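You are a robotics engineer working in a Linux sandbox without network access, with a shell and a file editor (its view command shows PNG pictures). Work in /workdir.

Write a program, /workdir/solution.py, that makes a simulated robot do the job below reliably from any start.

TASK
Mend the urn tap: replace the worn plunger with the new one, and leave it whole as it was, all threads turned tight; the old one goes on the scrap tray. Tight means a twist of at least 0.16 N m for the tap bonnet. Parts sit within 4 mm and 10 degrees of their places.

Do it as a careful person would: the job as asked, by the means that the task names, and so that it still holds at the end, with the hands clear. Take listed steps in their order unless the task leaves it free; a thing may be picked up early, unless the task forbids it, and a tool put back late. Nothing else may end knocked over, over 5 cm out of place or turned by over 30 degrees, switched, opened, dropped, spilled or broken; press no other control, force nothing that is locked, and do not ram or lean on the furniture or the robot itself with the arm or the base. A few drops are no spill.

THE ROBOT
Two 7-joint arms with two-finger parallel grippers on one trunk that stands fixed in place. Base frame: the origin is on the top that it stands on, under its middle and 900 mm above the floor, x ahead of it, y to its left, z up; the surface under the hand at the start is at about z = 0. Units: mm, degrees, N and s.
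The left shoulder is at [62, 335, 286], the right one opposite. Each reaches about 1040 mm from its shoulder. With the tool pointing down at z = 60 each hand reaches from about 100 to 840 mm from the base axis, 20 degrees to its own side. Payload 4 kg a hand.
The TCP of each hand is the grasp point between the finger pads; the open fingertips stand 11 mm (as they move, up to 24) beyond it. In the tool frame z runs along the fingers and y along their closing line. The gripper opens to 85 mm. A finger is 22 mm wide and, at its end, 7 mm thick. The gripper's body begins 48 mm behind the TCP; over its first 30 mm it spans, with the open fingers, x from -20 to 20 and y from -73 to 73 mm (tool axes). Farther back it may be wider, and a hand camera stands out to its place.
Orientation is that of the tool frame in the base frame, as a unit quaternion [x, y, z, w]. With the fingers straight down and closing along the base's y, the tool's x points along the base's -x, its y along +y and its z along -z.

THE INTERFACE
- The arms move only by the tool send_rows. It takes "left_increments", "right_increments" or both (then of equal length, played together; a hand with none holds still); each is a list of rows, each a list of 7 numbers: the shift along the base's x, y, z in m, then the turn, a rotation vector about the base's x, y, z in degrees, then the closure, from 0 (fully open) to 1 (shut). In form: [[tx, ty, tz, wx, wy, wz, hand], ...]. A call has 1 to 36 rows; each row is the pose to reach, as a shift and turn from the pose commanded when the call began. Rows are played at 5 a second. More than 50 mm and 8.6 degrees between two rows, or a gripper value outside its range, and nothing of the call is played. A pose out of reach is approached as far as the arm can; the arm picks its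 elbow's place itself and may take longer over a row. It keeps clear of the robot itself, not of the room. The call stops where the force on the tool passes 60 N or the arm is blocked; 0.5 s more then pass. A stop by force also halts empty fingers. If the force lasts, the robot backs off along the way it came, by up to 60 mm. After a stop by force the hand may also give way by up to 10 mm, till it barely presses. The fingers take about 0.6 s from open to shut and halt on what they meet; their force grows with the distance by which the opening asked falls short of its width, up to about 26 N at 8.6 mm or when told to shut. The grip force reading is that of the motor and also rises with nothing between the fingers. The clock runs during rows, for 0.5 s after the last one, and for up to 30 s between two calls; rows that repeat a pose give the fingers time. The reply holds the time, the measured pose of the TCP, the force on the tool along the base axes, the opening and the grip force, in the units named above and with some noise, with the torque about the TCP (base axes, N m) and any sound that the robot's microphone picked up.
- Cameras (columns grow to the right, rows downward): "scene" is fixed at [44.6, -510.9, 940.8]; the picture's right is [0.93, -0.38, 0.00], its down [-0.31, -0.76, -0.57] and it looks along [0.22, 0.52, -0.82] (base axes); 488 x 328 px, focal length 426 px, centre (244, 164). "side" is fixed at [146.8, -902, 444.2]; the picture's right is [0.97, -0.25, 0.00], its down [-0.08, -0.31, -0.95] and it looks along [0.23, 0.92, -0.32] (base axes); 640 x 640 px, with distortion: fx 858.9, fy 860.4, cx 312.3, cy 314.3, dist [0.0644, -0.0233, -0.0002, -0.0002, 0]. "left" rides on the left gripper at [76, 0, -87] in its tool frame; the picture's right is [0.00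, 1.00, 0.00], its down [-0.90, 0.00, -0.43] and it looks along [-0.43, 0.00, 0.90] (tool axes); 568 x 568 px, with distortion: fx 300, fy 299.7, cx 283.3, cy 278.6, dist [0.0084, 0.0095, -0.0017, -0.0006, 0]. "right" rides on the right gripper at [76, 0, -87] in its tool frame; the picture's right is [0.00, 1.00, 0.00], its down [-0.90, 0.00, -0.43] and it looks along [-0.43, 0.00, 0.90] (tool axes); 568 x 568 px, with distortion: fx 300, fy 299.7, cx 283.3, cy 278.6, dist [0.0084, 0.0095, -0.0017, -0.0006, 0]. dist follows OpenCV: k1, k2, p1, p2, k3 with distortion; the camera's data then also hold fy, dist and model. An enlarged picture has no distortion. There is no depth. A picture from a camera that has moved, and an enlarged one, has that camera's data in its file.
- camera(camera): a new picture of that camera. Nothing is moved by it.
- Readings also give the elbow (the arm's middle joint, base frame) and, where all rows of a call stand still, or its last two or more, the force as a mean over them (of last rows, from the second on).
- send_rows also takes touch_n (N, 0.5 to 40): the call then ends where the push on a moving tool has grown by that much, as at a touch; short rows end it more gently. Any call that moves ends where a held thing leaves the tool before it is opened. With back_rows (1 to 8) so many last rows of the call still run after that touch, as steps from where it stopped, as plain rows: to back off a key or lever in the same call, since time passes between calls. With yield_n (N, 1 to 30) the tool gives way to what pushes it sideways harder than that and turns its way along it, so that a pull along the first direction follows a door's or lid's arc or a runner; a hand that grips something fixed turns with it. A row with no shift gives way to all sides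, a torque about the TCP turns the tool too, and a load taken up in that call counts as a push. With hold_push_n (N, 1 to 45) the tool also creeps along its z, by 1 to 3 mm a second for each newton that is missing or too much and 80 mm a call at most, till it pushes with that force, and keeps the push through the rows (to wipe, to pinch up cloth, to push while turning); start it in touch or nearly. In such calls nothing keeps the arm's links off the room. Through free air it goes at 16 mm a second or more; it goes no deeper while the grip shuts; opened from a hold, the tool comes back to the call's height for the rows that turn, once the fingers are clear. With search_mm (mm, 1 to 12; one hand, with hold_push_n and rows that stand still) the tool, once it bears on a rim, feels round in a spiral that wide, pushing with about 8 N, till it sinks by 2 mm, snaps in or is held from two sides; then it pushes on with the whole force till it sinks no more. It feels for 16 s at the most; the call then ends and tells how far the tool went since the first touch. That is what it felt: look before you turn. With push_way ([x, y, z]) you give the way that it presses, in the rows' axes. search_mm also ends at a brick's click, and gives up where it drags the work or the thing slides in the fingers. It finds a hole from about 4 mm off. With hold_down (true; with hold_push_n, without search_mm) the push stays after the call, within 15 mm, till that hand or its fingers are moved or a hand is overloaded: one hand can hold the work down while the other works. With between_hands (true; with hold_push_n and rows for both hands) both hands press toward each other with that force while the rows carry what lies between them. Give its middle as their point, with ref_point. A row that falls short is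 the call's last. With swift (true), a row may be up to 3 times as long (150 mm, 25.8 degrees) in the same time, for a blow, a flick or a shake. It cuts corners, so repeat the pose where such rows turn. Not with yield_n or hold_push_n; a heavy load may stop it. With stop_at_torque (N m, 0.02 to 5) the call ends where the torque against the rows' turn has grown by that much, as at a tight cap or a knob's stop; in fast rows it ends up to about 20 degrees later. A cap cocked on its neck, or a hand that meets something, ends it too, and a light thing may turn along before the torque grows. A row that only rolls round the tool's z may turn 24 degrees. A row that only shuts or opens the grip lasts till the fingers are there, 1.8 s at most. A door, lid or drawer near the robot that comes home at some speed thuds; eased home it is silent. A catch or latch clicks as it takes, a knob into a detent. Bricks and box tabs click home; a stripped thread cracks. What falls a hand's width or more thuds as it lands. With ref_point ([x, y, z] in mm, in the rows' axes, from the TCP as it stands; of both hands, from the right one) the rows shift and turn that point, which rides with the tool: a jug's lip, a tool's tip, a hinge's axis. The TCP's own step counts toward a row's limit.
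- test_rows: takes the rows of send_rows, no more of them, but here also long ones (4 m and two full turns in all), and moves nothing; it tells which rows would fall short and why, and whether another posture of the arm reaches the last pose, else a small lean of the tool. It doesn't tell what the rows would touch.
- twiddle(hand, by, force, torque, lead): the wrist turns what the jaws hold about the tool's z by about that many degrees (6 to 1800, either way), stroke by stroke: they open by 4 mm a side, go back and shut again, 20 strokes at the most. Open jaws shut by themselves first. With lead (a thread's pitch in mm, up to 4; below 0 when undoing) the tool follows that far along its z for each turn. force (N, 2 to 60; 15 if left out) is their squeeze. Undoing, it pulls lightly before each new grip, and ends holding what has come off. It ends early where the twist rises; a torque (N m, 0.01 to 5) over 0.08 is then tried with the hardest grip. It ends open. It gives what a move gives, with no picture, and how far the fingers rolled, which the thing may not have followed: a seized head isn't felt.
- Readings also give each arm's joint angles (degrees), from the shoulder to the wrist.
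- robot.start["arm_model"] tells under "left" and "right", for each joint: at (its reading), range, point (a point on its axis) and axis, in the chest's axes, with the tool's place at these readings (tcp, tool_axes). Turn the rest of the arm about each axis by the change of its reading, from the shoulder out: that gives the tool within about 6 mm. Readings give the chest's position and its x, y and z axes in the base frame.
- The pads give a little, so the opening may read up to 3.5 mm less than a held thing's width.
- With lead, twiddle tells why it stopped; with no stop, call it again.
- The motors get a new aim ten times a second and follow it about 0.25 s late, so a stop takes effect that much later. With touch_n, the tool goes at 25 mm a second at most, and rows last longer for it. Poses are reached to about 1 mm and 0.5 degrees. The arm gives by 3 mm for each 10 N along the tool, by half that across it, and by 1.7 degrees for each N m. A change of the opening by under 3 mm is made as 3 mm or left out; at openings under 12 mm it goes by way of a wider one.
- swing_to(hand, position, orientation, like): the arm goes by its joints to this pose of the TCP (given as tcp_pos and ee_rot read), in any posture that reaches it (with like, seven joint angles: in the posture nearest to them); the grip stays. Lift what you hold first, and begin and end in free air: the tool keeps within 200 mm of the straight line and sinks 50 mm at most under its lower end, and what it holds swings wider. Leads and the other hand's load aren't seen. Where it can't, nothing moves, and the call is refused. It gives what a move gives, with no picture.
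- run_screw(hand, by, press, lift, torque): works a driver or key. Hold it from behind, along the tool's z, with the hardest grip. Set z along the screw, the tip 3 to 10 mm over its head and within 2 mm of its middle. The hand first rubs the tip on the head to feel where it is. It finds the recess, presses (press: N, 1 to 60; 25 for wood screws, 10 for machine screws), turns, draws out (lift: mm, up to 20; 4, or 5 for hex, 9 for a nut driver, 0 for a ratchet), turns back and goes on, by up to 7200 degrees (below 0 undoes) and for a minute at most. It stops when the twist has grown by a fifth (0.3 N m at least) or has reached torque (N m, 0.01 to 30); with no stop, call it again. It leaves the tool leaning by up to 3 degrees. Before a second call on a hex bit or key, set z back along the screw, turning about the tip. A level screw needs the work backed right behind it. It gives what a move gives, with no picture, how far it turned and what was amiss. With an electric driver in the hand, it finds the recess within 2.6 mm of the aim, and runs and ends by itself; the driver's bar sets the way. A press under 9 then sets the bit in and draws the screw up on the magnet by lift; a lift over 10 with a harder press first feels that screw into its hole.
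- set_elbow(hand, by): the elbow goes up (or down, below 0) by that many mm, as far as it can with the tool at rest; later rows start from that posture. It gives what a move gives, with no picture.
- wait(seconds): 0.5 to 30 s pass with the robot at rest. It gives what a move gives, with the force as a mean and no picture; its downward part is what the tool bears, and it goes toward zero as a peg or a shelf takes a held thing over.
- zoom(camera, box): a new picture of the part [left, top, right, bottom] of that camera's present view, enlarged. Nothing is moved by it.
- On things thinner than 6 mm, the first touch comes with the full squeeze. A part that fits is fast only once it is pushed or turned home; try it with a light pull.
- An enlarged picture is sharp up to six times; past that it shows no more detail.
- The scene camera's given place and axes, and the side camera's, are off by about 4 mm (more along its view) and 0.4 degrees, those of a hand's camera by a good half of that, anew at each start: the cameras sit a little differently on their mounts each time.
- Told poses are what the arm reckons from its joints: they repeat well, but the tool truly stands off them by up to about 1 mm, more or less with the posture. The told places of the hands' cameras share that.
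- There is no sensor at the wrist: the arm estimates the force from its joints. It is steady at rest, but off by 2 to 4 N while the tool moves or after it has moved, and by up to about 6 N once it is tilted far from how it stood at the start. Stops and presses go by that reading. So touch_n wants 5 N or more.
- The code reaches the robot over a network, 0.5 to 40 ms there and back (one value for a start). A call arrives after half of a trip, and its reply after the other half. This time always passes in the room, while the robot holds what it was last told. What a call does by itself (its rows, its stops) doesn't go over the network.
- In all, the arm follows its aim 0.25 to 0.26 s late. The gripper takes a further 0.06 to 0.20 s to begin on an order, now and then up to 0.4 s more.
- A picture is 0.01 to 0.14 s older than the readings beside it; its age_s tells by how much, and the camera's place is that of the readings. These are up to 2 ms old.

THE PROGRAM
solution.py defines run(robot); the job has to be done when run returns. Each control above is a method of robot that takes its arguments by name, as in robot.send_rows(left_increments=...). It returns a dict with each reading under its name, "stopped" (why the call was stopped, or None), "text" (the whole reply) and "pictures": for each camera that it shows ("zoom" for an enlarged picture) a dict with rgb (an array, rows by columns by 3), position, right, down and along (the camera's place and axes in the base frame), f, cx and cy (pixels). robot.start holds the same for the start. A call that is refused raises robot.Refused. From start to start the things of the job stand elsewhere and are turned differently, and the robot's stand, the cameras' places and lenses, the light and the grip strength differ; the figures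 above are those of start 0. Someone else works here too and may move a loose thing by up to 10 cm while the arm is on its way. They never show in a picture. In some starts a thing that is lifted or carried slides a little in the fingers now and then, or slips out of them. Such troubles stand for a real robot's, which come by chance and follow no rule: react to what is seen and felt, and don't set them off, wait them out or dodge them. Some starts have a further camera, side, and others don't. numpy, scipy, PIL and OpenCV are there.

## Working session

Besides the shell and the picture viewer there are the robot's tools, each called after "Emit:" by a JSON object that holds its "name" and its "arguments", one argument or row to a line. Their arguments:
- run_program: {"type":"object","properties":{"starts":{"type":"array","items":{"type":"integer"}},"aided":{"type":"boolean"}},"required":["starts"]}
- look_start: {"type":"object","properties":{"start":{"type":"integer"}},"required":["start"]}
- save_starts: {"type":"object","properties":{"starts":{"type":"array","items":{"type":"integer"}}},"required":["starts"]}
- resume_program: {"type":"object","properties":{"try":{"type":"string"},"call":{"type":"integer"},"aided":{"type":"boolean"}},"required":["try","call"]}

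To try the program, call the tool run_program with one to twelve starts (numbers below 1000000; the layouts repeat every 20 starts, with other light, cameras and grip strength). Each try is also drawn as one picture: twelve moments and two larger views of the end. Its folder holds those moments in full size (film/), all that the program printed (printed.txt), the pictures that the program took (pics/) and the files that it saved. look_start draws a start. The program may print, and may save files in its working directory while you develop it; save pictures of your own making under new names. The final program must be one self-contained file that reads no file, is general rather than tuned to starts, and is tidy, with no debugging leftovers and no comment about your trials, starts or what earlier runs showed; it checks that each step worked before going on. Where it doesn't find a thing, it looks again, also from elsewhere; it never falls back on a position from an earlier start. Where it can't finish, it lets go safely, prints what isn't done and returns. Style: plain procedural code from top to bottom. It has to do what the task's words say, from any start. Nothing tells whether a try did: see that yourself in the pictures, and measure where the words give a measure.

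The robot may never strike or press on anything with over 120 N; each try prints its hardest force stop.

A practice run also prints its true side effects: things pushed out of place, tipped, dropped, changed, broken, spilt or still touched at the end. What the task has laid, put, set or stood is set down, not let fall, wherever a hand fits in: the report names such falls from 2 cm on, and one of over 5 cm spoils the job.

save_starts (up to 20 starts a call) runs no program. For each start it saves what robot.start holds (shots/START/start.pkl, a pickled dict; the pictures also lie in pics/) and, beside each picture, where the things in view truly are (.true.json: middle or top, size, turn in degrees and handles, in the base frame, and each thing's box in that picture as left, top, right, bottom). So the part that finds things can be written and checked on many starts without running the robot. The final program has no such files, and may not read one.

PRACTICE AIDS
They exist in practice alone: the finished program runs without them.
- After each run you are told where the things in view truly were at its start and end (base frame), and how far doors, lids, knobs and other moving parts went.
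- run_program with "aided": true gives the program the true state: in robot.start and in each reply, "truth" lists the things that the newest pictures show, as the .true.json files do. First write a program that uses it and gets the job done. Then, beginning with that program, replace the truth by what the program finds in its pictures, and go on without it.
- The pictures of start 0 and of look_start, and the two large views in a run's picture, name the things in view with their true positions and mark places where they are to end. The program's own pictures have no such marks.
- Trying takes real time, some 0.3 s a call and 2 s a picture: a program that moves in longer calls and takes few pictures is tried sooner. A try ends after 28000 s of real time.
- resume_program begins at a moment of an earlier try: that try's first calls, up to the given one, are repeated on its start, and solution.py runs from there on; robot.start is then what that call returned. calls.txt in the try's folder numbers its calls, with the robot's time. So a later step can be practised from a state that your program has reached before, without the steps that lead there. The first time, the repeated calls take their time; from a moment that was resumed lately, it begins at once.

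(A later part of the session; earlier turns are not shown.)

```bash
cd /workdir; echo 122; grep -v "PRINT\|survey\|  hold" runs/026_start122/log.txt | cut -c1-170 | sed -n '/SLIP new/,+16p;/SLIP spring/,+18p'; echo 123;  grep -v "PRINT\|survey" runs/026_start123/log.txt | cut -c1-170 | sed -n '/SLIP bonnet/,/BROUGHT bonnet/p'; echo 127; grep "lever\|twiddle\|SLIP\|FOUND" runs/026_start127/log.txt | cut -c1-200
```

```text
122
162 257.6 SLIP new plunger
163 262.0 !! MISHAP the new plunger is no longer in the fingers
177 284.3 FOUND new plunger [195.5   36.95  13.42] [ 0.18  0.98 -0.11] true-est [-1.  -0.1 -0.5] tilt 97 yaw -3.0
186 303.9 choose new plunger left hold [60.    0.   17.35] -90
192 318.3    stop send_rows [206.2, 96.7, 37.1] F [-1.4, 0.2, 3.4] g 22.8 stopped in row 12 (left hand): the force on the tool changed by as much as was asked; the comman
192 318.3   feel 9 True tcp [206.68  96.81  37.45] miss [ 0.47 -0.14 13.32] F [-1.4  0.2  3.4] 
192 318.3 !! MISHAP the fingers met something over the new plunger
206 342.8 FOUND new plunger [195.5   36.95  13.42] [ 0.18  0.98 -0.11] true-est [-1.  -0.1 -0.5] tilt 97 yaw -3.0
215 361.8 choose new plunger left hold [60.    0.   17.35] -90
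221 376.2    stop send_rows [206.1, 97.2, 37.0] F [0.4, 0.7, 2.2] g 22.8 stopped in row 11 (left hand): the force on the tool changed by as much as was asked; the command
221 376.2   feel 9 True tcp [206.84  97.11  37.5 ] miss [ 0.63  0.16 13.37] F [0.4 0.7 2.2] 
221 376.2 !! MISHAP the fingers met something over the new plunger
235 399.9 FOUND new plunger [195.53  36.63  14.82] [ 0.18  0.97 -0.15] true-est [-1.   0.4 -0.5] tilt 97 yaw -3.0
244 419.5 choose new plunger left hold [-42.     0.    17.35] 90
250 432.4   feel 9 False tcp [203.03  80.46  25.74] miss [-0.04 -0.03 -0.04] F [-0.1 -0.8  1.9] 
253 436.0 picked new plunger left hold [-41.49  -0.    17.75] gap 9.5 gripN 30.6 F [ 0.2  0.  -0.2] j [  43.   27.  -14.  141.    2.    7. -137.]
259 447.1   fit p047 new plunger [418.49 134.48  65.75] axis [-28.88 -49.45] share 0.88 scan 0.62 true-est [-0.4 -0.3  0.3] tilt 89 yaw 149.0
333 555.0 SLIP spring
334 558.8 !! MISHAP the spring is no longer in the fingers
348 584.7 FOUND spring [152.32  37.96   9.7 ] [ 0.92 -0.38  0.  ] true-est [-0.  -1.5 -0.7] tilt 90 yaw 65.0
357 600.3 !! MISHAP no hand can get at the spring
371 618.5 FOUND spring [152.15  37.55   9.7 ] [ 0.93 -0.36  0.  ] true-est [-0.  -1.5 -0.7] tilt 90 yaw 65.0
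380 632.3 !! MISHAP no hand can get at the spring
394 652.6 FOUND spring [152.32  37.96   9.7 ] [ 0.92 -0.38  0.  ] true-est [-0.  -1.5 -0.7] tilt 90 yaw 65.0
403 667.5 !! MISHAP no hand can get at the spring
417 688.8 FOUND spring [152.99  38.37   9.7 ] [ 0.91 -0.41  0.  ] true-est [-0.5 -1.5 -0.7] tilt 90 yaw 65.0
426 702.6 choose spring right hold [-21.     0.    17.18] 90
432 714.5    stop send_rows [170.3, 26.0, 41.6] F [1.8, -0.3, 2.2] g 32.8 stopped in row 7 (right hand): the force on the tool changed by as much as was asked; the comman
432 714.5   feel 9 True tcp [170.67  26.54  41.09] miss [-0.32  0.08 14.21] F [ 1.8 -0.3  2.2] 
432 714.5 !! MISHAP the fingers met something over the spring
446 738.5 FOUND spring [152.15  37.55   9.7 ] [ 0.93 -0.36  0.  ] true-est [-0.  -1.5 -0.7] tilt 90 yaw 65.0
455 753.5 choose spring left hold [-21.     0.    17.18] 90
462 771.1    stop send_rows [171.3, 27.2, 42.2] F [-0.4, -0.5, 2.1] g 32.5 stopped in row 7 (left hand): the force on the tool changed by as much as was asked; the comman
462 771.1   feel 9 True tcp [171.52  27.38  42.43] miss [-0.06 -0.26 15.55] F [-0.4 -0.5  2.1] 
462 771.1 !! MISHAP the fingers met something over the spring
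476 795.6 FOUND spring [152.99  37.37   9.7 ] [ 0.91 -0.41  0.  ] true-est [-0.5 -0.5 -0.7] tilt 90 yaw 65.0
123
 96 168.0 SLIP bonnet
 97 172.5 !! MISHAP the bonnet is no longer in the fingers
111 198.0 FOUND bonnet [419.26 -75.42  20.28] [-0.38  0.92  0.09] true-est [-0.1  1.   0.8] tilt 85 yaw -11.0
120 219.4 choose bonnet right hold [-38.     0.    15.15] 90
128 239.0   feel 9 False tcp [406.66 -40.16  38.94] miss [0.38 0.51 0.26] F [-0.6  2.   1.8] 
131 243.3 picked bonnet right hold [-38.93  -0.    16.57] gap 41.3 gripN 32.7 F [ 0.3  1.1 -2.6] j [ 22.  39. -22. 105.  15.  37.  61.]
136 249.6   fit p023 bonnet [423.75  89.89  76.92] axis [-9.97 56.44] share 0.88 scan 0.74 true-est [-0.8 -0.2  0.1] tilt 89 yaw 7.0
136 249.6   hold [-39.44  -0.38  15.76] 89.3
138 253.3    stop send_rows [416.0, 130.6, 36.0] F [0.1, 1.5, 0.0] g 40.6 stopped in row 11 (right hand): the force on the tool changed by as much as was asked; the comma
138 253.3   feel 7 True tcp [417.13 130.66  35.78] miss [-0.04 -0.09  6.78] F [0.1 1.5 0. ] [423.82  91.6   20.48]
142 256.6 !! MISHAP the bonnet has not stayed in its place
156 282.4 FOUND bonnet [479.7   99.69  23.07] [-0.18  0.98 -0.03] true-est [-1.5  0.1 -0.7] tilt 90 yaw 10.0
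165 304.5 choose bonnet right hold [38.    0.   15.15] -90
171 318.3   feel 9 False tcp [473.03 137.9   36.92] miss [ 0.17 -0.13 -0.13] F [1.6 0.3 0.6] 
174 321.9 picked bonnet right hold [37.74  0.   15.04] gap 40.6 gripN 32.3 F [ 1.2  1.  -1. ] j [  52.   56.    7.   62.   -5.   63. -124.]
180 332.7   fit p032 bonnet [370.47 -88.03  70.33] axis [ 10.03 -56.44] share 0.81 scan 0.67 true-est [-1.6 -1.7 -0.3] tilt 88 yaw -162.0
180 332.7   hold [37.9   0.18 20.81] -90.4
182 336.2    stop send_rows [375.5, -125.6, 43.9] F [0.2, 1.2, 1.6] g 40.3 stopped in row 10 (right hand): the force on the tool changed by as much as was asked; the comm
182 336.2   feel 7 True tcp [ 376.78 -125.49   43.47] miss [-0.03 -0.63  8.73] F [0.2 1.2 1.6] [370.   -88.35  22.41]
186 339.4 choose bonnet right hold [18.79  0.   46.76] -40
193 352.2   feel 9 False tcp [ 381.82 -136.08   37.21] miss [-0.   -0.06 -0.15] F [1.5 4.7 1.5] 
196 356.5    stop send_rows [380.2, -136.2, 63.6] F [2.7, 3.8, 1.6] g 22.7 stopped in row 5 (right hand): the held thing left the tool; the commanded pose is now the meas
196 356.5 !! MISHAP the bonnet is no longer in the fingers
210 379.7 FOUND bonnet [374.36 -85.17  19.81] [ 0.21 -0.98  0.01] true-est [-1.7 -0.8  0.8] tilt 90 yaw -168.0
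219 400.4 choose bonnet right hold [18.79  0.   46.76] -40
225 416.0   feel 9 False tcp [ 383.83 -131.94   34.84] miss [ 0.62 -0.04 -1.05] F [3.5 3.3 2.3] 
228 420.3 picked bonnet right hold [19.41  0.   46.99] gap 40.6 gripN 32.4 F [1.3 3.9 0.2] j [ -9.  47.  -5. 123. -64.  49. 165.]
229 422.2    stop send_rows [381.7, -132.5, 176.5] F [1.8, 4.7, 0.4] g 0.0 stopped in row 6 (right hand): the held thing left the tool; the commanded pose is now the meas
229 422.2 !! MISHAP the bonnet is no longer in the fingers
261 489.5 FOUND bonnet [ 450.01 -337.95   23.07] [-0.33  0.94 -0.03] true-est [-2.   0.6 -0.7] tilt 90 yaw -161.0
270 510.4 choose bonnet right hold [-38.     0.    15.15] 90
276 523.3   feel 9 False tcp [ 436.2  -301.08   36.28] miss [ 0.19  0.19 -0.78] F [-1.1  0.   2.2] 
279 527.2 picked bonnet right hold [-37.61   0.    15.46] gap 41.9 gripN 32.5 F [ 0.   0.6 -1.7] j [ -1.  32.  -9. 119.  13.  30.  90.]
285 538.4   fit p055 bonnet [170.   126.89  76.  ] axis [ 28.71 -49.56] share 0.89 scan 0.76 true-est [-0.6  0.   1.2] tilt 89 yaw 34.0
285 538.4   hold [-37.41  -0.18  15.69] 88.9
287 542.2    stop send_rows [187.6, 94.0, 36.6] F [0.9, -0.1, 2.1] g 41.6 stopped in row 11 (right hand): the force on the tool changed by as much as was asked; the comma
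287 542.2   feel 7 True tcp [188.46  94.65  35.86] miss [0.22 0.39 7.17] F [ 0.9 -0.1  2.1] [169.85 127.35  20.7 ]
291 545.4 !! MISHAP the bonnet has not stayed in its place
305 570.5 FOUND bonnet [147.36 115.34  21.57] [ 0.5  -0.87 -0.03] true-est [-1.8 -1.4  0.8] tilt 90 yaw -150.0
314 588.8 choose bonnet right hold [18.79  0.   46.76] -40
320 604.5   feel 9 False tcp [170.92  72.71  35.48] miss [-0.12  0.25 -0.29] F [ 2.3  4.3 -0.2] 
323 608.4 picked bonnet right hold [18.38 -0.   47.03] gap 41.3 gripN 33.0 F [ 3.7  6.2 -1.4] j [  78.   64.   56.  136. -101.   99.  173.]
329 620.8   fit p064 bonnet [ 376.85 -131.04   55.84] axis [ 0.34 -1.26] share 0.83 scan 0.69 true-est [-0.9 -0.2  0.2] tilt 1 yaw -42.0
329 620.8   hold [17.69 -0.08 46.86] -38.4
331 624.4    stop send_rows [376.6, -148.6, 48.1] F [1.1, 2.5, 3.5] g 40.6 stopped in row 11 (right hand): the force on the tool changed by as much as was asked; the comm
331 624.4   feel 7 True tcp [ 377.46 -147.86   47.4 ] miss [-0.15 -0.61  7.69] F [1.1 2.5 3.5] [ 377.9  -132.48   -0.27]
335 627.8   fit p065 bonnet [ 377.37 -131.76   -0.22] axis [0.11 0.23] share 0.88 scan 0.76 true-est [-0.4  0.8  0.2] tilt 0 yaw -43.0
335 627.8 BROUGHT bonnet table
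127
 48  85.2 lever 52.7 true-est [0.8 0.4 0. ] tilt 0 yaw -129.0
 53  88.4 lever 52.8 true-est [0.8 0.4 0. ] tilt 0 yaw -129.0
116 189.5 SLIP spring
131 215.9 FOUND spring [270.11 -39.84   0.  ] [0. 0. 1.] true-est [ 2.9 -1.2  0. ] tilt 0 yaw -151.0
240 356.9 lever 1156.3 true-est [0.9 0.4 0. ] tilt 0 yaw -104.0
256 375.6 SLIP bonnet
271 400.2 FOUND bonnet [351.07 -79.25  98.  ] [0. 0. 1.] true-est [0.9 0.2 0. ] tilt 0 yaw -133.0
283 427.3 lever 1128.4 true-est [0.9 0.2 0. ] tilt 0 yaw -133.0
341 535.7    stop twiddle [351.6, -78.8, 140.5] F [1.7, -1.4, 0.9] g 62.4 the twist at the wrist rose to the torque asked for  42.0
```

```bash
cd /workdir && ls && cat mk.sh lg.sh && wc -l core.py
```

```text
__pycache__
body.py
core.py
dev.py
dev_drop.py
dev_slip.py
ds.py
exp1.py
exp2.py
lg.sh
lib.py
mk.sh
mont.py
pics
runs
shots
solution.py
start0
t1.py
t10.py
t11.py
t12.py
t13.py
t14.py
t15.py
t16.py
t17.py
t18.py
t19.py
t2.py
t20.py
t21.py
t22.py
t23.py
t24.py
t25.py
t3.py
t4.py
t5.py
t6.py
t7.py
t8.py
t9.py
tmp
vis.py
#!/bin/bash
# no argument: the clean program; else the clean program with these dev files appended
cat core.py "$@" > solution.py && python3 -m py_compile solution.py && wc -l core.py
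#!/bin/bash
# lg.sh try-prefix : mishaps and finds of each run
for d in runs/$1*; do echo "== $d"; grep "SLIP\|MISHAP\|FOUND\|Traceback\|Error\|leant\|choose.*[49]0$" $d/log.txt | cut -c1-130 | uniq -f2 | head -${2:-14}; done
1172 core.py
```

```bash
cd /workdir && sed -n 1,420p core.py
```

```text
"""Mends the urn tap: takes out bonnet, spring and worn plunger, fits the new plunger and puts the tap together again.

Lengths are in mm and angles in degrees. A pose of the tool is (position, matrix of its axes).
The place of a round thing is (foot, axis), and a hold is such a place in the tool's frame.
"""
import math
from types import SimpleNamespace

import cv2
import numpy as np
from scipy.optimize import least_squares
from scipy.spatial.transform import Rotation

UP = np.array([0.0, 0.0, 1.0])
SIDE = {'left': 1, 'right': -1}
UPPER_ARM = 421
FOREARM = 314.5
WRIST_LENGTH = 309.5
CAMERA_AT = np.array([76.0, 0.0, -87.0])
CAMERA_AXES = np.array([[0.0, 1.0, 0.0], [-0.9028, 0.0, -0.43], [-0.43, 0.0, 0.9028]])
VIEWPOINTS = [(330, 0, 380), (300, 170, 400), (300, -170, 400)]
CELL = 2.0
TABLE = np.stack(np.meshgrid(np.arange(0, 700, CELL), np.arange(-600, 600, CELL), [0.0], indexing='ij'), -1)[:, :, 0]
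THREAD_PITCH = 2.5
THREAD_LENGTH = 1080
THREAD_TOP = 97.5
STROKE = 170
TIGHTENING_TORQUE = 0.3
TRAY_FLOOR = 4
TAP_PLATE = 19
STANDING_UP = -40
LONGEST_SLIDE = 20
NUDGES = np.array([(0, 0, 0), (0, 0, 0), (1, 0, 0), (-1, 0, 0), (0, 1, 0), (0, -1, 0)])

# Upright cylinders (x, y, radius, top): the robot's own in the base frame, the tap's from its neck toward its bracket.
ROBOT_FIXTURES = [(0, 0, 80, 140), (0, 0, 45, 900), (62, 335, 85, 500), (62, -335, 85, 500)]
TAP_FIXTURES = ([(0, 0, 18, 95), (28, 0, 11, 90), (45, 0, 11, 90), (66, 0, 14, 97)]
                + [(58, y, 4, 100) for y in range(-24, 25, 8)]
                + [(x, y, 12, TAP_PLATE) for x in range(-33, 64, 16) for y in range(-56, 57, 16)])

# Measured from the foot along the axis. Tubes (inner radius, outer radius, from, to) are what hides other things;
# rings (radius, height) and flanks (radius, from, to) are the edges that pictures show; rough flanks are less exact.
# A part is gripped at the height grip, or lying at one of its waists, where it is width wide.
# In the tap its foot sits at the height seat.
PLUNGER = SimpleNamespace(
    tubes=[(0, 11.1, 4.2, 21.7), (0, 4.8, 21, 70.4), (0, 3.4, 70, 71.7)],
    rings=[(11.4, 4.2), (11.4, 22), (5.05, 70.6), (3.7, 72)], flanks=[(11.4, 4.2, 22), (5.05, 23, 70)],
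    radius=11.5, length=72, grip=69, waists=(42, 60), width=10, seat=66)
SHAPES = {
    'worn plunger': PLUNGER,
    'new plunger': PLUNGER,
    'spring': SimpleNamespace(
        tubes=[(0, 8.4, 0, 32.5)], rings=[(9.7, 1), (8.7, 2.5), (8.7, 33)], flanks=[(9.7, 1, 33)],
        radius=9.7, length=34, grip=39, waists=(21,), width=19.5, seat=88),
    'bonnet': SimpleNamespace(
        tubes=[(0, 20.7, 1, 52), (0, 16.7, 51, 55.7), (0, 5.5, 55, 90)],
        rings=[(21.3, 1), (21, 52), (17, 56)], flanks=[(21, 31, 52)], rough_flanks=[(21.4, 2, 30), (6, 60, 88)],
        radius=21.7, length=90, grip=50, waists=(38,), width=42, seat=90),
    'neck': SimpleNamespace(
        tubes=[(12.7, 15.7, 60, 98.5), (13.7, 15.7, 98, 99.7)],
        rings=[(16, 100), (13.4, 100), (12.4, 99), (12.3, 90.6)], flanks=[], radius=18, length=100, seat=0),
    'holder': SimpleNamespace(tubes=[(13, 18, 0, 14)], radius=18, length=14),
}

state = SimpleNamespace()


class Mishap(Exception):
    """A step did not work out, and may be tried again."""


class Unfinished(Exception):
    """The job cannot be finished."""


# Geometry

def unit(vectors):
    return vectors / np.maximum(np.linalg.norm(vectors, axis=-1, keepdims=True), 1e-9)


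def turn(rotation_vector):
    return Rotation.from_rotvec(rotation_vector, degrees=True).as_matrix()


def turn_between(first, second):
    return Rotation.from_matrix(second @ first.T).as_rotvec(degrees=True)


def wrap(angle, period=360):
    return (angle + period / 2) % period - period / 2


def apart(first, second):
    return np.linalg.norm(first[..., :2] - second[..., :2], axis=-1)


def at_height(point, height):
    return np.array([point[0], point[1], height], float)


def direction(heading, pitch=0):
    heading, pitch = math.radians(heading), math.radians(pitch)
    return np.array([math.cos(heading) * math.cos(pitch), math.sin(heading) * math.cos(pitch), math.sin(pitch)])


def azimuth(way):
    return math.degrees(math.atan2(way[1], way[0]))


def upright(axis):
    return axis[2] > 0.9


def middle_of(name):
    foot, axis = state.places[name]
    return foot + SHAPES[name].length / 2 * axis


def facing(heading):
    """The tool's axes with the fingers straight down and the camera toward the heading."""
    return turn(heading * UP) @ np.diag([1.0, -1.0, -1.0])


def heading_of(tool):
    return math.degrees(math.atan2(tool[0, 1], -tool[1, 1]))


def grid(reach, step):
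    ticks = np.arange(-reach, reach + 1e-6, step)
    return np.stack(np.meshgrid(ticks, ticks, [0.0]), -1).reshape(-1, 3)


def fingertip(gap):
    return math.sqrt(57.15 ** 2 - (gap / 2 - 5.3) ** 2) - 32.8


# Pictures

def project(pic, points):
    x, y, depth = np.moveaxis((points - pic['position']) @ pic['axes'].T, -1, 0)
    x, y = x / np.maximum(depth, 1), y / np.maximum(depth, 1)
    if 'dist' in pic:
        k1, k2, p1, p2, k3 = pic['dist']
        r2 = x * x + y * y
        gain = 1 + r2 * (k1 + r2 * (k2 + r2 * k3))
        x, y = x * gain + 2 * p1 * x * y + p2 * (r2 + 2 * x * x), y * gain + p1 * (r2 + 2 * y * y) + 2 * p2 * x * y
    return np.stack([pic['cx'] + pic['f'] * x, pic['cy'] + pic.get('fy', pic['f']) * y], -1)


def sample(image, pixels):
    flat = pixels.reshape(-1, pixels.shape[-2], 2).astype(np.float32)
    values = cv2.remap(image, flat[..., 0], flat[..., 1], cv2.INTER_LINEAR, borderMode=cv2.BORDER_REPLICATE)
    return values.reshape(pixels.shape[:-1] + image.shape[2:])


def prepare(pic, hand, gap):
    """Adds the tool's pose to a hand camera's picture, and corrects the camera's place."""
    shift, tilt = state.mounts[hand]
    tool = np.array([pic['right'], pic['down'], pic['along']]).T @ CAMERA_AXES
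    tcp = pic['position'] - tool @ CAMERA_AT
    return dict(pic, tool=tool, tcp=tcp, gap=gap, position=tcp + tool @ (CAMERA_AT + shift),
                axes=CAMERA_AXES @ (tool @ turn(tilt)).T, log=np.log(pic['rgb'].astype(np.float32) + 25))


def look(robot, centre=None, reach=0):
    """A picture from the working hand: the whole view, or enlarged around a point."""
    note(robot.wait(seconds=0.5))
    hand, (position, tool) = state.hand, tool_pose()
    if centre is None:
        pic = robot.camera(camera=hand)['pictures'][hand]
    else:
        view = dict(robot.start['pictures'][hand], position=position + tool @ CAMERA_AT, axes=CAMERA_AXES @ tool.T)
        size = np.array(view['rgb'].shape[1::-1])
        half = int(np.clip(reach * view['f'] / max((centre - view['position']) @ view['axes'][2], 1), 48, size.min() / 2))
        middle = np.clip(project(view, centre), half, size - half).astype(int)
        pic = robot.zoom(camera=hand, box=np.r_[middle - half, middle + half].tolist())['pictures']['zoom']
    pic = prepare(pic, hand, reading('finger_gap'))
    state.bias[hand] = pic['tcp'] - reading('tcp_pos')
    return pic


def is_red(rgb):
    red, green, blue = np.moveaxis(rgb.astype(float), -1, 0)
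    return red > 1.8 * np.maximum(green, blue) + 10


def is_green(rgb):
    red, green, blue = np.moveaxis(rgb.astype(float), -1, 0)
    return green > 1.2 * np.maximum(red, blue) + 5


def is_orange(rgb):
    red, green, blue = np.moveaxis(rgb.astype(float), -1, 0)
    return (red > 1.3 * green + 5) & (green > 1.35 * blue + 5)


def in_tubes(name, foot, axis, points):
    along = (points - foot) @ axis
    off = np.linalg.norm(points - foot - along[..., None] * axis, axis=-1)
    return np.any([(off >= inner) & (off < outer) & (along > low) & (along < high)
                   for inner, outer, low, high in SHAPES[name].tubes], 0)


def in_view(pic, points):
    """Which points lie in the picture and not behind the gripper."""
    pixels = project(pic, points)
    shown = ((pixels > 3) & (pixels < np.array(pic['rgb'].shape[1::-1]) - 4)).all(-1)
    rays = unit(pic['position'] - points) @ pic['tool']
    lens, half, tip = (pic['position'] - pic['tcp']) @ pic['tool'], pic['gap'] / 2, fingertip(pic['gap'])
    ranges = np.linalg.norm(pic['position'] - points, axis=-1)
    for distance in np.arange(60, 160, 3):
        x, y, z = np.moveaxis(lens - distance * rays, -1, 0)
        x, y = abs(x), abs(y)
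        pads = (x < 12) & (y > half - 1.2) & (y < half + 14) & (z < tip + 1)
        links = (x < 21) & (y > half - 1.2) & (y < 75) & (z < tip - 36)
        body = (x < 38) & (y < 75) & (z < -47)
        shown &= ~((pads | links | body) & (distance < ranges))
    return shown


def outline(pic, name, foot, axis, spacing=1.0, alone=False):
    """The points of a thing's edges that the picture can show, their pixels, and the edges' normals there."""
    shape, towards = SHAPES[name], pic['position'] - foot
    front = towards - (towards @ axis) * axis
    distance, front = np.linalg.norm(front), unit(front)
    side = np.cross(axis, front)
    points, ways = [], []
    for radius, height in shape.rings:
        angles = np.linspace(0, 2 * np.pi, max(12, int(2 * np.pi * radius / spacing)), endpoint=False)
        angles = angles[abs(np.sin(angles)) * distance < 0.88 * np.linalg.norm(towards), None]
        points.append(foot + height * axis + radius * (np.cos(angles) * front + np.sin(angles) * side))
        ways.append(np.cos(angles) * side - np.sin(angles) * front)
    for radius, low, high in shape.flanks + ([] if upright(axis) else vars(shape).get('rough_flanks', [])):
        heights = np.arange(low + 1, high, 1.5 * spacing)[:, None]
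        for sign in (-1, 1) if distance > 1.3 * radius else ():
            out = radius / distance * front + sign * math.sqrt(1 - (radius / distance) ** 2) * side
            points.append(foot + heights * axis + radius * out)
            ways.append(np.tile(axis, (len(heights), 1)))
    points, ways = np.vstack(points), np.vstack(ways)
    rays = points[:, None] + unit(pic['position'] - points)[:, None] * np.geomspace(0.8, 130, 60)[:, None]
    shown = ~in_tubes(name, foot, axis, rays).any(1)
    if not alone:
        shown &= in_view(pic, points)
        for other in state.places.keys() - {name}:
            shown &= ~in_tubes(other, *state.places[other], rays).any(1)
    points, pixels = points[shown], project(pic, points[shown])
    return points, pixels, unit(project(pic, points + 0.1 * ways[shown]) - pixels)[:, ::-1] * [1, -1]


def canvas(pic, name, foot, axis):
    """The image in which a thing's edges are sought: a lying spring has none, but shows as a patch of fine stripes."""
    if name != 'spring' or upright(axis):
        return 'log'
    if 'stripes' not in pic:
        grey, scale = pic['log'].mean(2), pic['f'] / np.linalg.norm(foot - pic['position'])
        fine = abs(cv2.GaussianBlur(grey, (0, 0), 0.4 * scale) - cv2.GaussianBlur(grey, (0, 0), 1.2 * scale))
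        disc = cv2.getStructuringElement(cv2.MORPH_ELLIPSE, (int(9 * scale) | 1,) * 2)
        fine = cv2.morphologyEx(cv2.GaussianBlur(fine, (0, 0), 1.2 * scale), cv2.MORPH_OPEN, disc)
        pic['stripes'] = np.dstack([10 * np.clip(fine, 0.04, 0.08)] * 3)
    return 'stripes'


def scan(pic, name, foot, axis, shifts, blur, alone=False):
    """For each shift of a thing, how well its outline runs along an enlarged picture's edges (up to 1)."""
    points, _, normals = outline(pic, name, foot, axis, 3.0 if alone else 2.0, alone)
    if len(points) < 12:
        return np.zeros(len(shifts))
    key = layer, sigma = canvas(pic, name, foot, axis), max(1, round(blur * pic['f'] / np.linalg.norm(foot - pic['position'])))
    if key not in pic:
        smooth = cv2.GaussianBlur(pic[layer], (0, 0), sigma)
        across, down = cv2.Sobel(smooth, -1, 1, 0, scale=sigma / 8), cv2.Sobel(smooth, -1, 0, 1, scale=sigma / 8)
        xx, yy, xy = (across * across).sum(2), (down * down).sum(2), (across * down).sum(2)
        pic[key] = np.dstack([xx - yy, 2 * xy]) / (xx + yy + 0.03 ** 2)[..., None]
    x, y, depth = np.float32(pic['axes'] @ (points - pic['position']).T)[:, None] + np.float32(pic['axes'] @ shifts.T)[..., None]
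    edges = cv2.remap(pic[key], float(pic['cx']) + float(pic['f']) * x / depth, float(pic['cy']) + float(pic['f']) * y / depth, cv2.INTER_LINEAR)
    doubled = np.stack([normals[:, 0] ** 2 - normals[:, 1] ** 2, 2 * normals[:, 0] * normals[:, 1]], 1)
    return edges.reshape(len(shifts), -1) @ np.float32(doubled).ravel() / len(points)


def nearest_edges(image, pixels, normals, width):
    """How far along its normal the nearest strong edge lies from each pixel, and how strong it is."""
    steps = np.arange(-math.ceil(width) - 1, math.ceil(width) + 1.1, 0.5)
    lines = pixels[:, None] + steps[:, None] * normals[:, None]
    profiles = np.mean([sample(image, lines + k * (normals[:, ::-1] * [1, -1])[:, None]) for k in (-3, -1.5, 0, 1.5, 3)], 0)
    slopes = np.linalg.norm(profiles[:, 2:] - profiles[:, :-2], axis=-1)
    before, here, after = slopes[:, :-2], slopes[:, 1:-1], slopes[:, 2:]
    strengths = here * ((here >= before) & (here > after))
    offsets = steps[2:-2] + np.clip(0.25 * (before - after) / np.minimum(before - 2 * here + after, -1e-9), -0.25, 0.25)
    best = np.arange(len(pixels)), np.argmax(np.sqrt(strengths) * np.exp(-0.8 * (offsets / width) ** 2), 1)
    return offsets[best], strengths[best]


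def fit(pic, name, foot, axis, spread, frame=np.eye(3)):
    """Moves a thing's outline onto the picture's edges; gives its place and the share of the outline that is seen.

    The spread is how far it is expected to be off: along the frame's three axes, then about them.
    """
    image, spread, half = cv2.GaussianBlur(pic['log'], (0, 0), 1.0), np.array(spread, float), SHAPES[name].length / 2
    first_middle, first_axis, change, share = foot + half * axis, axis, np.zeros(6), 0.0
    for width in (2.0, 1.2, 0.7, 0.5, 0.4):
        points, pixels, normals = outline(pic, name, foot, axis)
        if len(points) < 20:
            return foot, axis, 0.0
        scale = pic['f'] / np.linalg.norm(points - pic['position'], axis=1).mean()
        offsets, strengths = nearest_edges(image, pixels, normals, max(2.0, width * scale))
        moves = list(frame.T) + [np.cross(np.radians(way), points - foot - half * axis) for way in frame.T]
        slopes = np.stack([((project(pic, points + 0.1 * move) - pixels) * normals).sum(1) for move in moves], 1) * 10 * spread
        noise, step = max(0.7, 0.25 * width * scale), np.zeros(6)
        for _ in range(6):
            weights = np.minimum(strengths / 0.03, 1) / (noise ** 2 + (offsets - slopes @ step) ** 2) / 4
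            step = np.linalg.solve(slopes.T @ (weights[:, None] * slopes) + np.eye(6), slopes.T @ (weights * offsets) - change)
        change += step
        axis = turn(frame @ (change * spread)[3:]) @ first_axis
        foot = first_middle + frame @ (change * spread)[:3] - half * axis
        share = np.mean((abs(offsets - slopes @ step) < max(1.2, 0.3 * scale)) & (strengths > 0.012))
    return foot, axis, share


def patches(pic, colour, height, least, most):
    """The corners of whole patches of a colour, taken to lie at that height, with an area between least and most."""
    cells = TABLE + height * UP
    mask = colour(sample(pic['rgb'], project(pic, cells))) & in_view(pic, cells)
    outlines = cv2.findContours(cv2.morphologyEx(mask.astype(np.uint8), cv2.MORPH_CLOSE, np.ones((3, 3))),
                                cv2.RETR_EXTERNAL, cv2.CHAIN_APPROX_SIMPLE)[0]
    boxes = [cv2.minAreaRect(TABLE[line[:, 0, 1], line[:, 0, 0], :2].astype(np.float32)) for line in outlines]
    found = [np.c_[cv2.boxPoints(box), [height] * 4] for box in boxes if least < box[1][0] * box[1][1] < most]
    return [corners for corners in found
            if in_view(pic, 0.55 * (corners + np.roll(corners, 1, 0)) - 0.1 * corners.mean(0)).all()]


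def busy_cells(pic):
    """Which cells of the table show something else than its bare top, and which cells are seen at all."""
    smooth = cv2.GaussianBlur(pic['log'], (0, 0), 1.2)
    steep = np.hypot(cv2.Sobel(smooth, -1, 1, 0), cv2.Sobel(smooth, -1, 0, 1)).max(2) > 0.2
    busy = steep | is_green(pic['rgb']) | is_red(pic['rgb'])
    seen = in_view(pic, TABLE)
    return (sample(busy.astype(np.float32), project(pic, TABLE)) > 0.3) & seen, seen


# Moving the working hand

def note(reply):
    """Takes in the readings of a reply; a held part has moved with the tool, unless it has left the fingers."""
    heading = heading_of(tool_pose()[1])
    state.readings.update(reply)
    if state.held:
        name, (position, tool) = state.held, tool_pose()
        state.places[name] = position + tool @ state.hold[0], tool @ state.hold[1]
        state.lever += wrap(heading_of(tool) - heading) if name == 'bonnet' else 0
        if reading('finger_gap') < 0.6 * SHAPES[name].width or 'left the tool' in (reply['stopped'] or ''):
            state.held = None
            raise Mishap('the %s is no longer in the fingers' % name)
    return reply


def reading(name):
    return np.array(state.readings[state.hand + '_' + name], float)


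def tool_pose():
    return reading('tcp_pos') + state.bias[state.hand], Rotation.from_quat(reading('ee_rot')).as_matrix()


def shoulder(hand):
    return np.array([62.0, 335.0 * SIDE[hand], 286.0])


def bearing(hand, point):
    return azimuth(point - shoulder(hand))


def play(robot, poses, **options):
    """Leads the tool through the poses, one a row; False if it was stopped on the way."""
    for first in range(0, len(poses), 20):
        start, tool = tool_pose()
        rows = [[*(position - start) / 1000, *turn_between(tool, axes), 1 - state.opening / 85]
                for position, axes in poses[first:first + 20]]
        if note(robot.send_rows(**{state.hand + '_increments': np.array(rows).tolist()}, **options))['stopped']:
            return False
    return True


def line(position, tool, step):
    """The poses on a straight way to a pose; the wrist turns the way round that keeps it within its range."""
    start, first = tool_pose()
    middle = bearing(state.hand, (start + position) / 2)
    spin = wrap(heading_of(tool) - middle) - wrap(heading_of(first) - middle)
    if abs(wrap(spin)) < 30:
        spin = wrap(spin)
    rest = turn_between(first, turn(-spin * UP) @ tool)
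    count = math.ceil(max(np.linalg.norm(position - start) / step, math.hypot(spin, np.linalg.norm(rest)) / 7.5, 0.1))
    return [(start + share * (position - start), turn(share * spin * UP) @ turn(share * rest) @ first)
            for share in np.arange(1, count + 1) / count]


def move(robot, position, tool=None, step=35):
    """Goes straight through free air, and checks that the tool got there."""
    tool = tool_pose()[1] if tool is None else tool
    for _ in range(3):
        if not play(robot, line(position, tool, step)):
            raise Mishap('the hand was stopped on its way')
        if max(np.linalg.norm(position - tool_pose()[0]), np.linalg.norm(turn_between(tool, tool_pose()[1]))) < 3:
            return
    raise Mishap('the hand does not reach there')


def feel(robot, position, force, step=4):
    """Goes slowly straight to a position; True if it met that much force before it got there."""
    return not play(robot, line(position, tool_pose()[1], step), touch_n=force)


def lift(robot, by):
    """Goes slowly straight up; what drags on the tool may keep it a little short."""
    position, tool = tool_pose()
    if not play(robot, line(position + by * UP, tool, 6)):
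        raise Mishap('the hand was stopped as it lifted')


def set_fingers(robot, opening):
```

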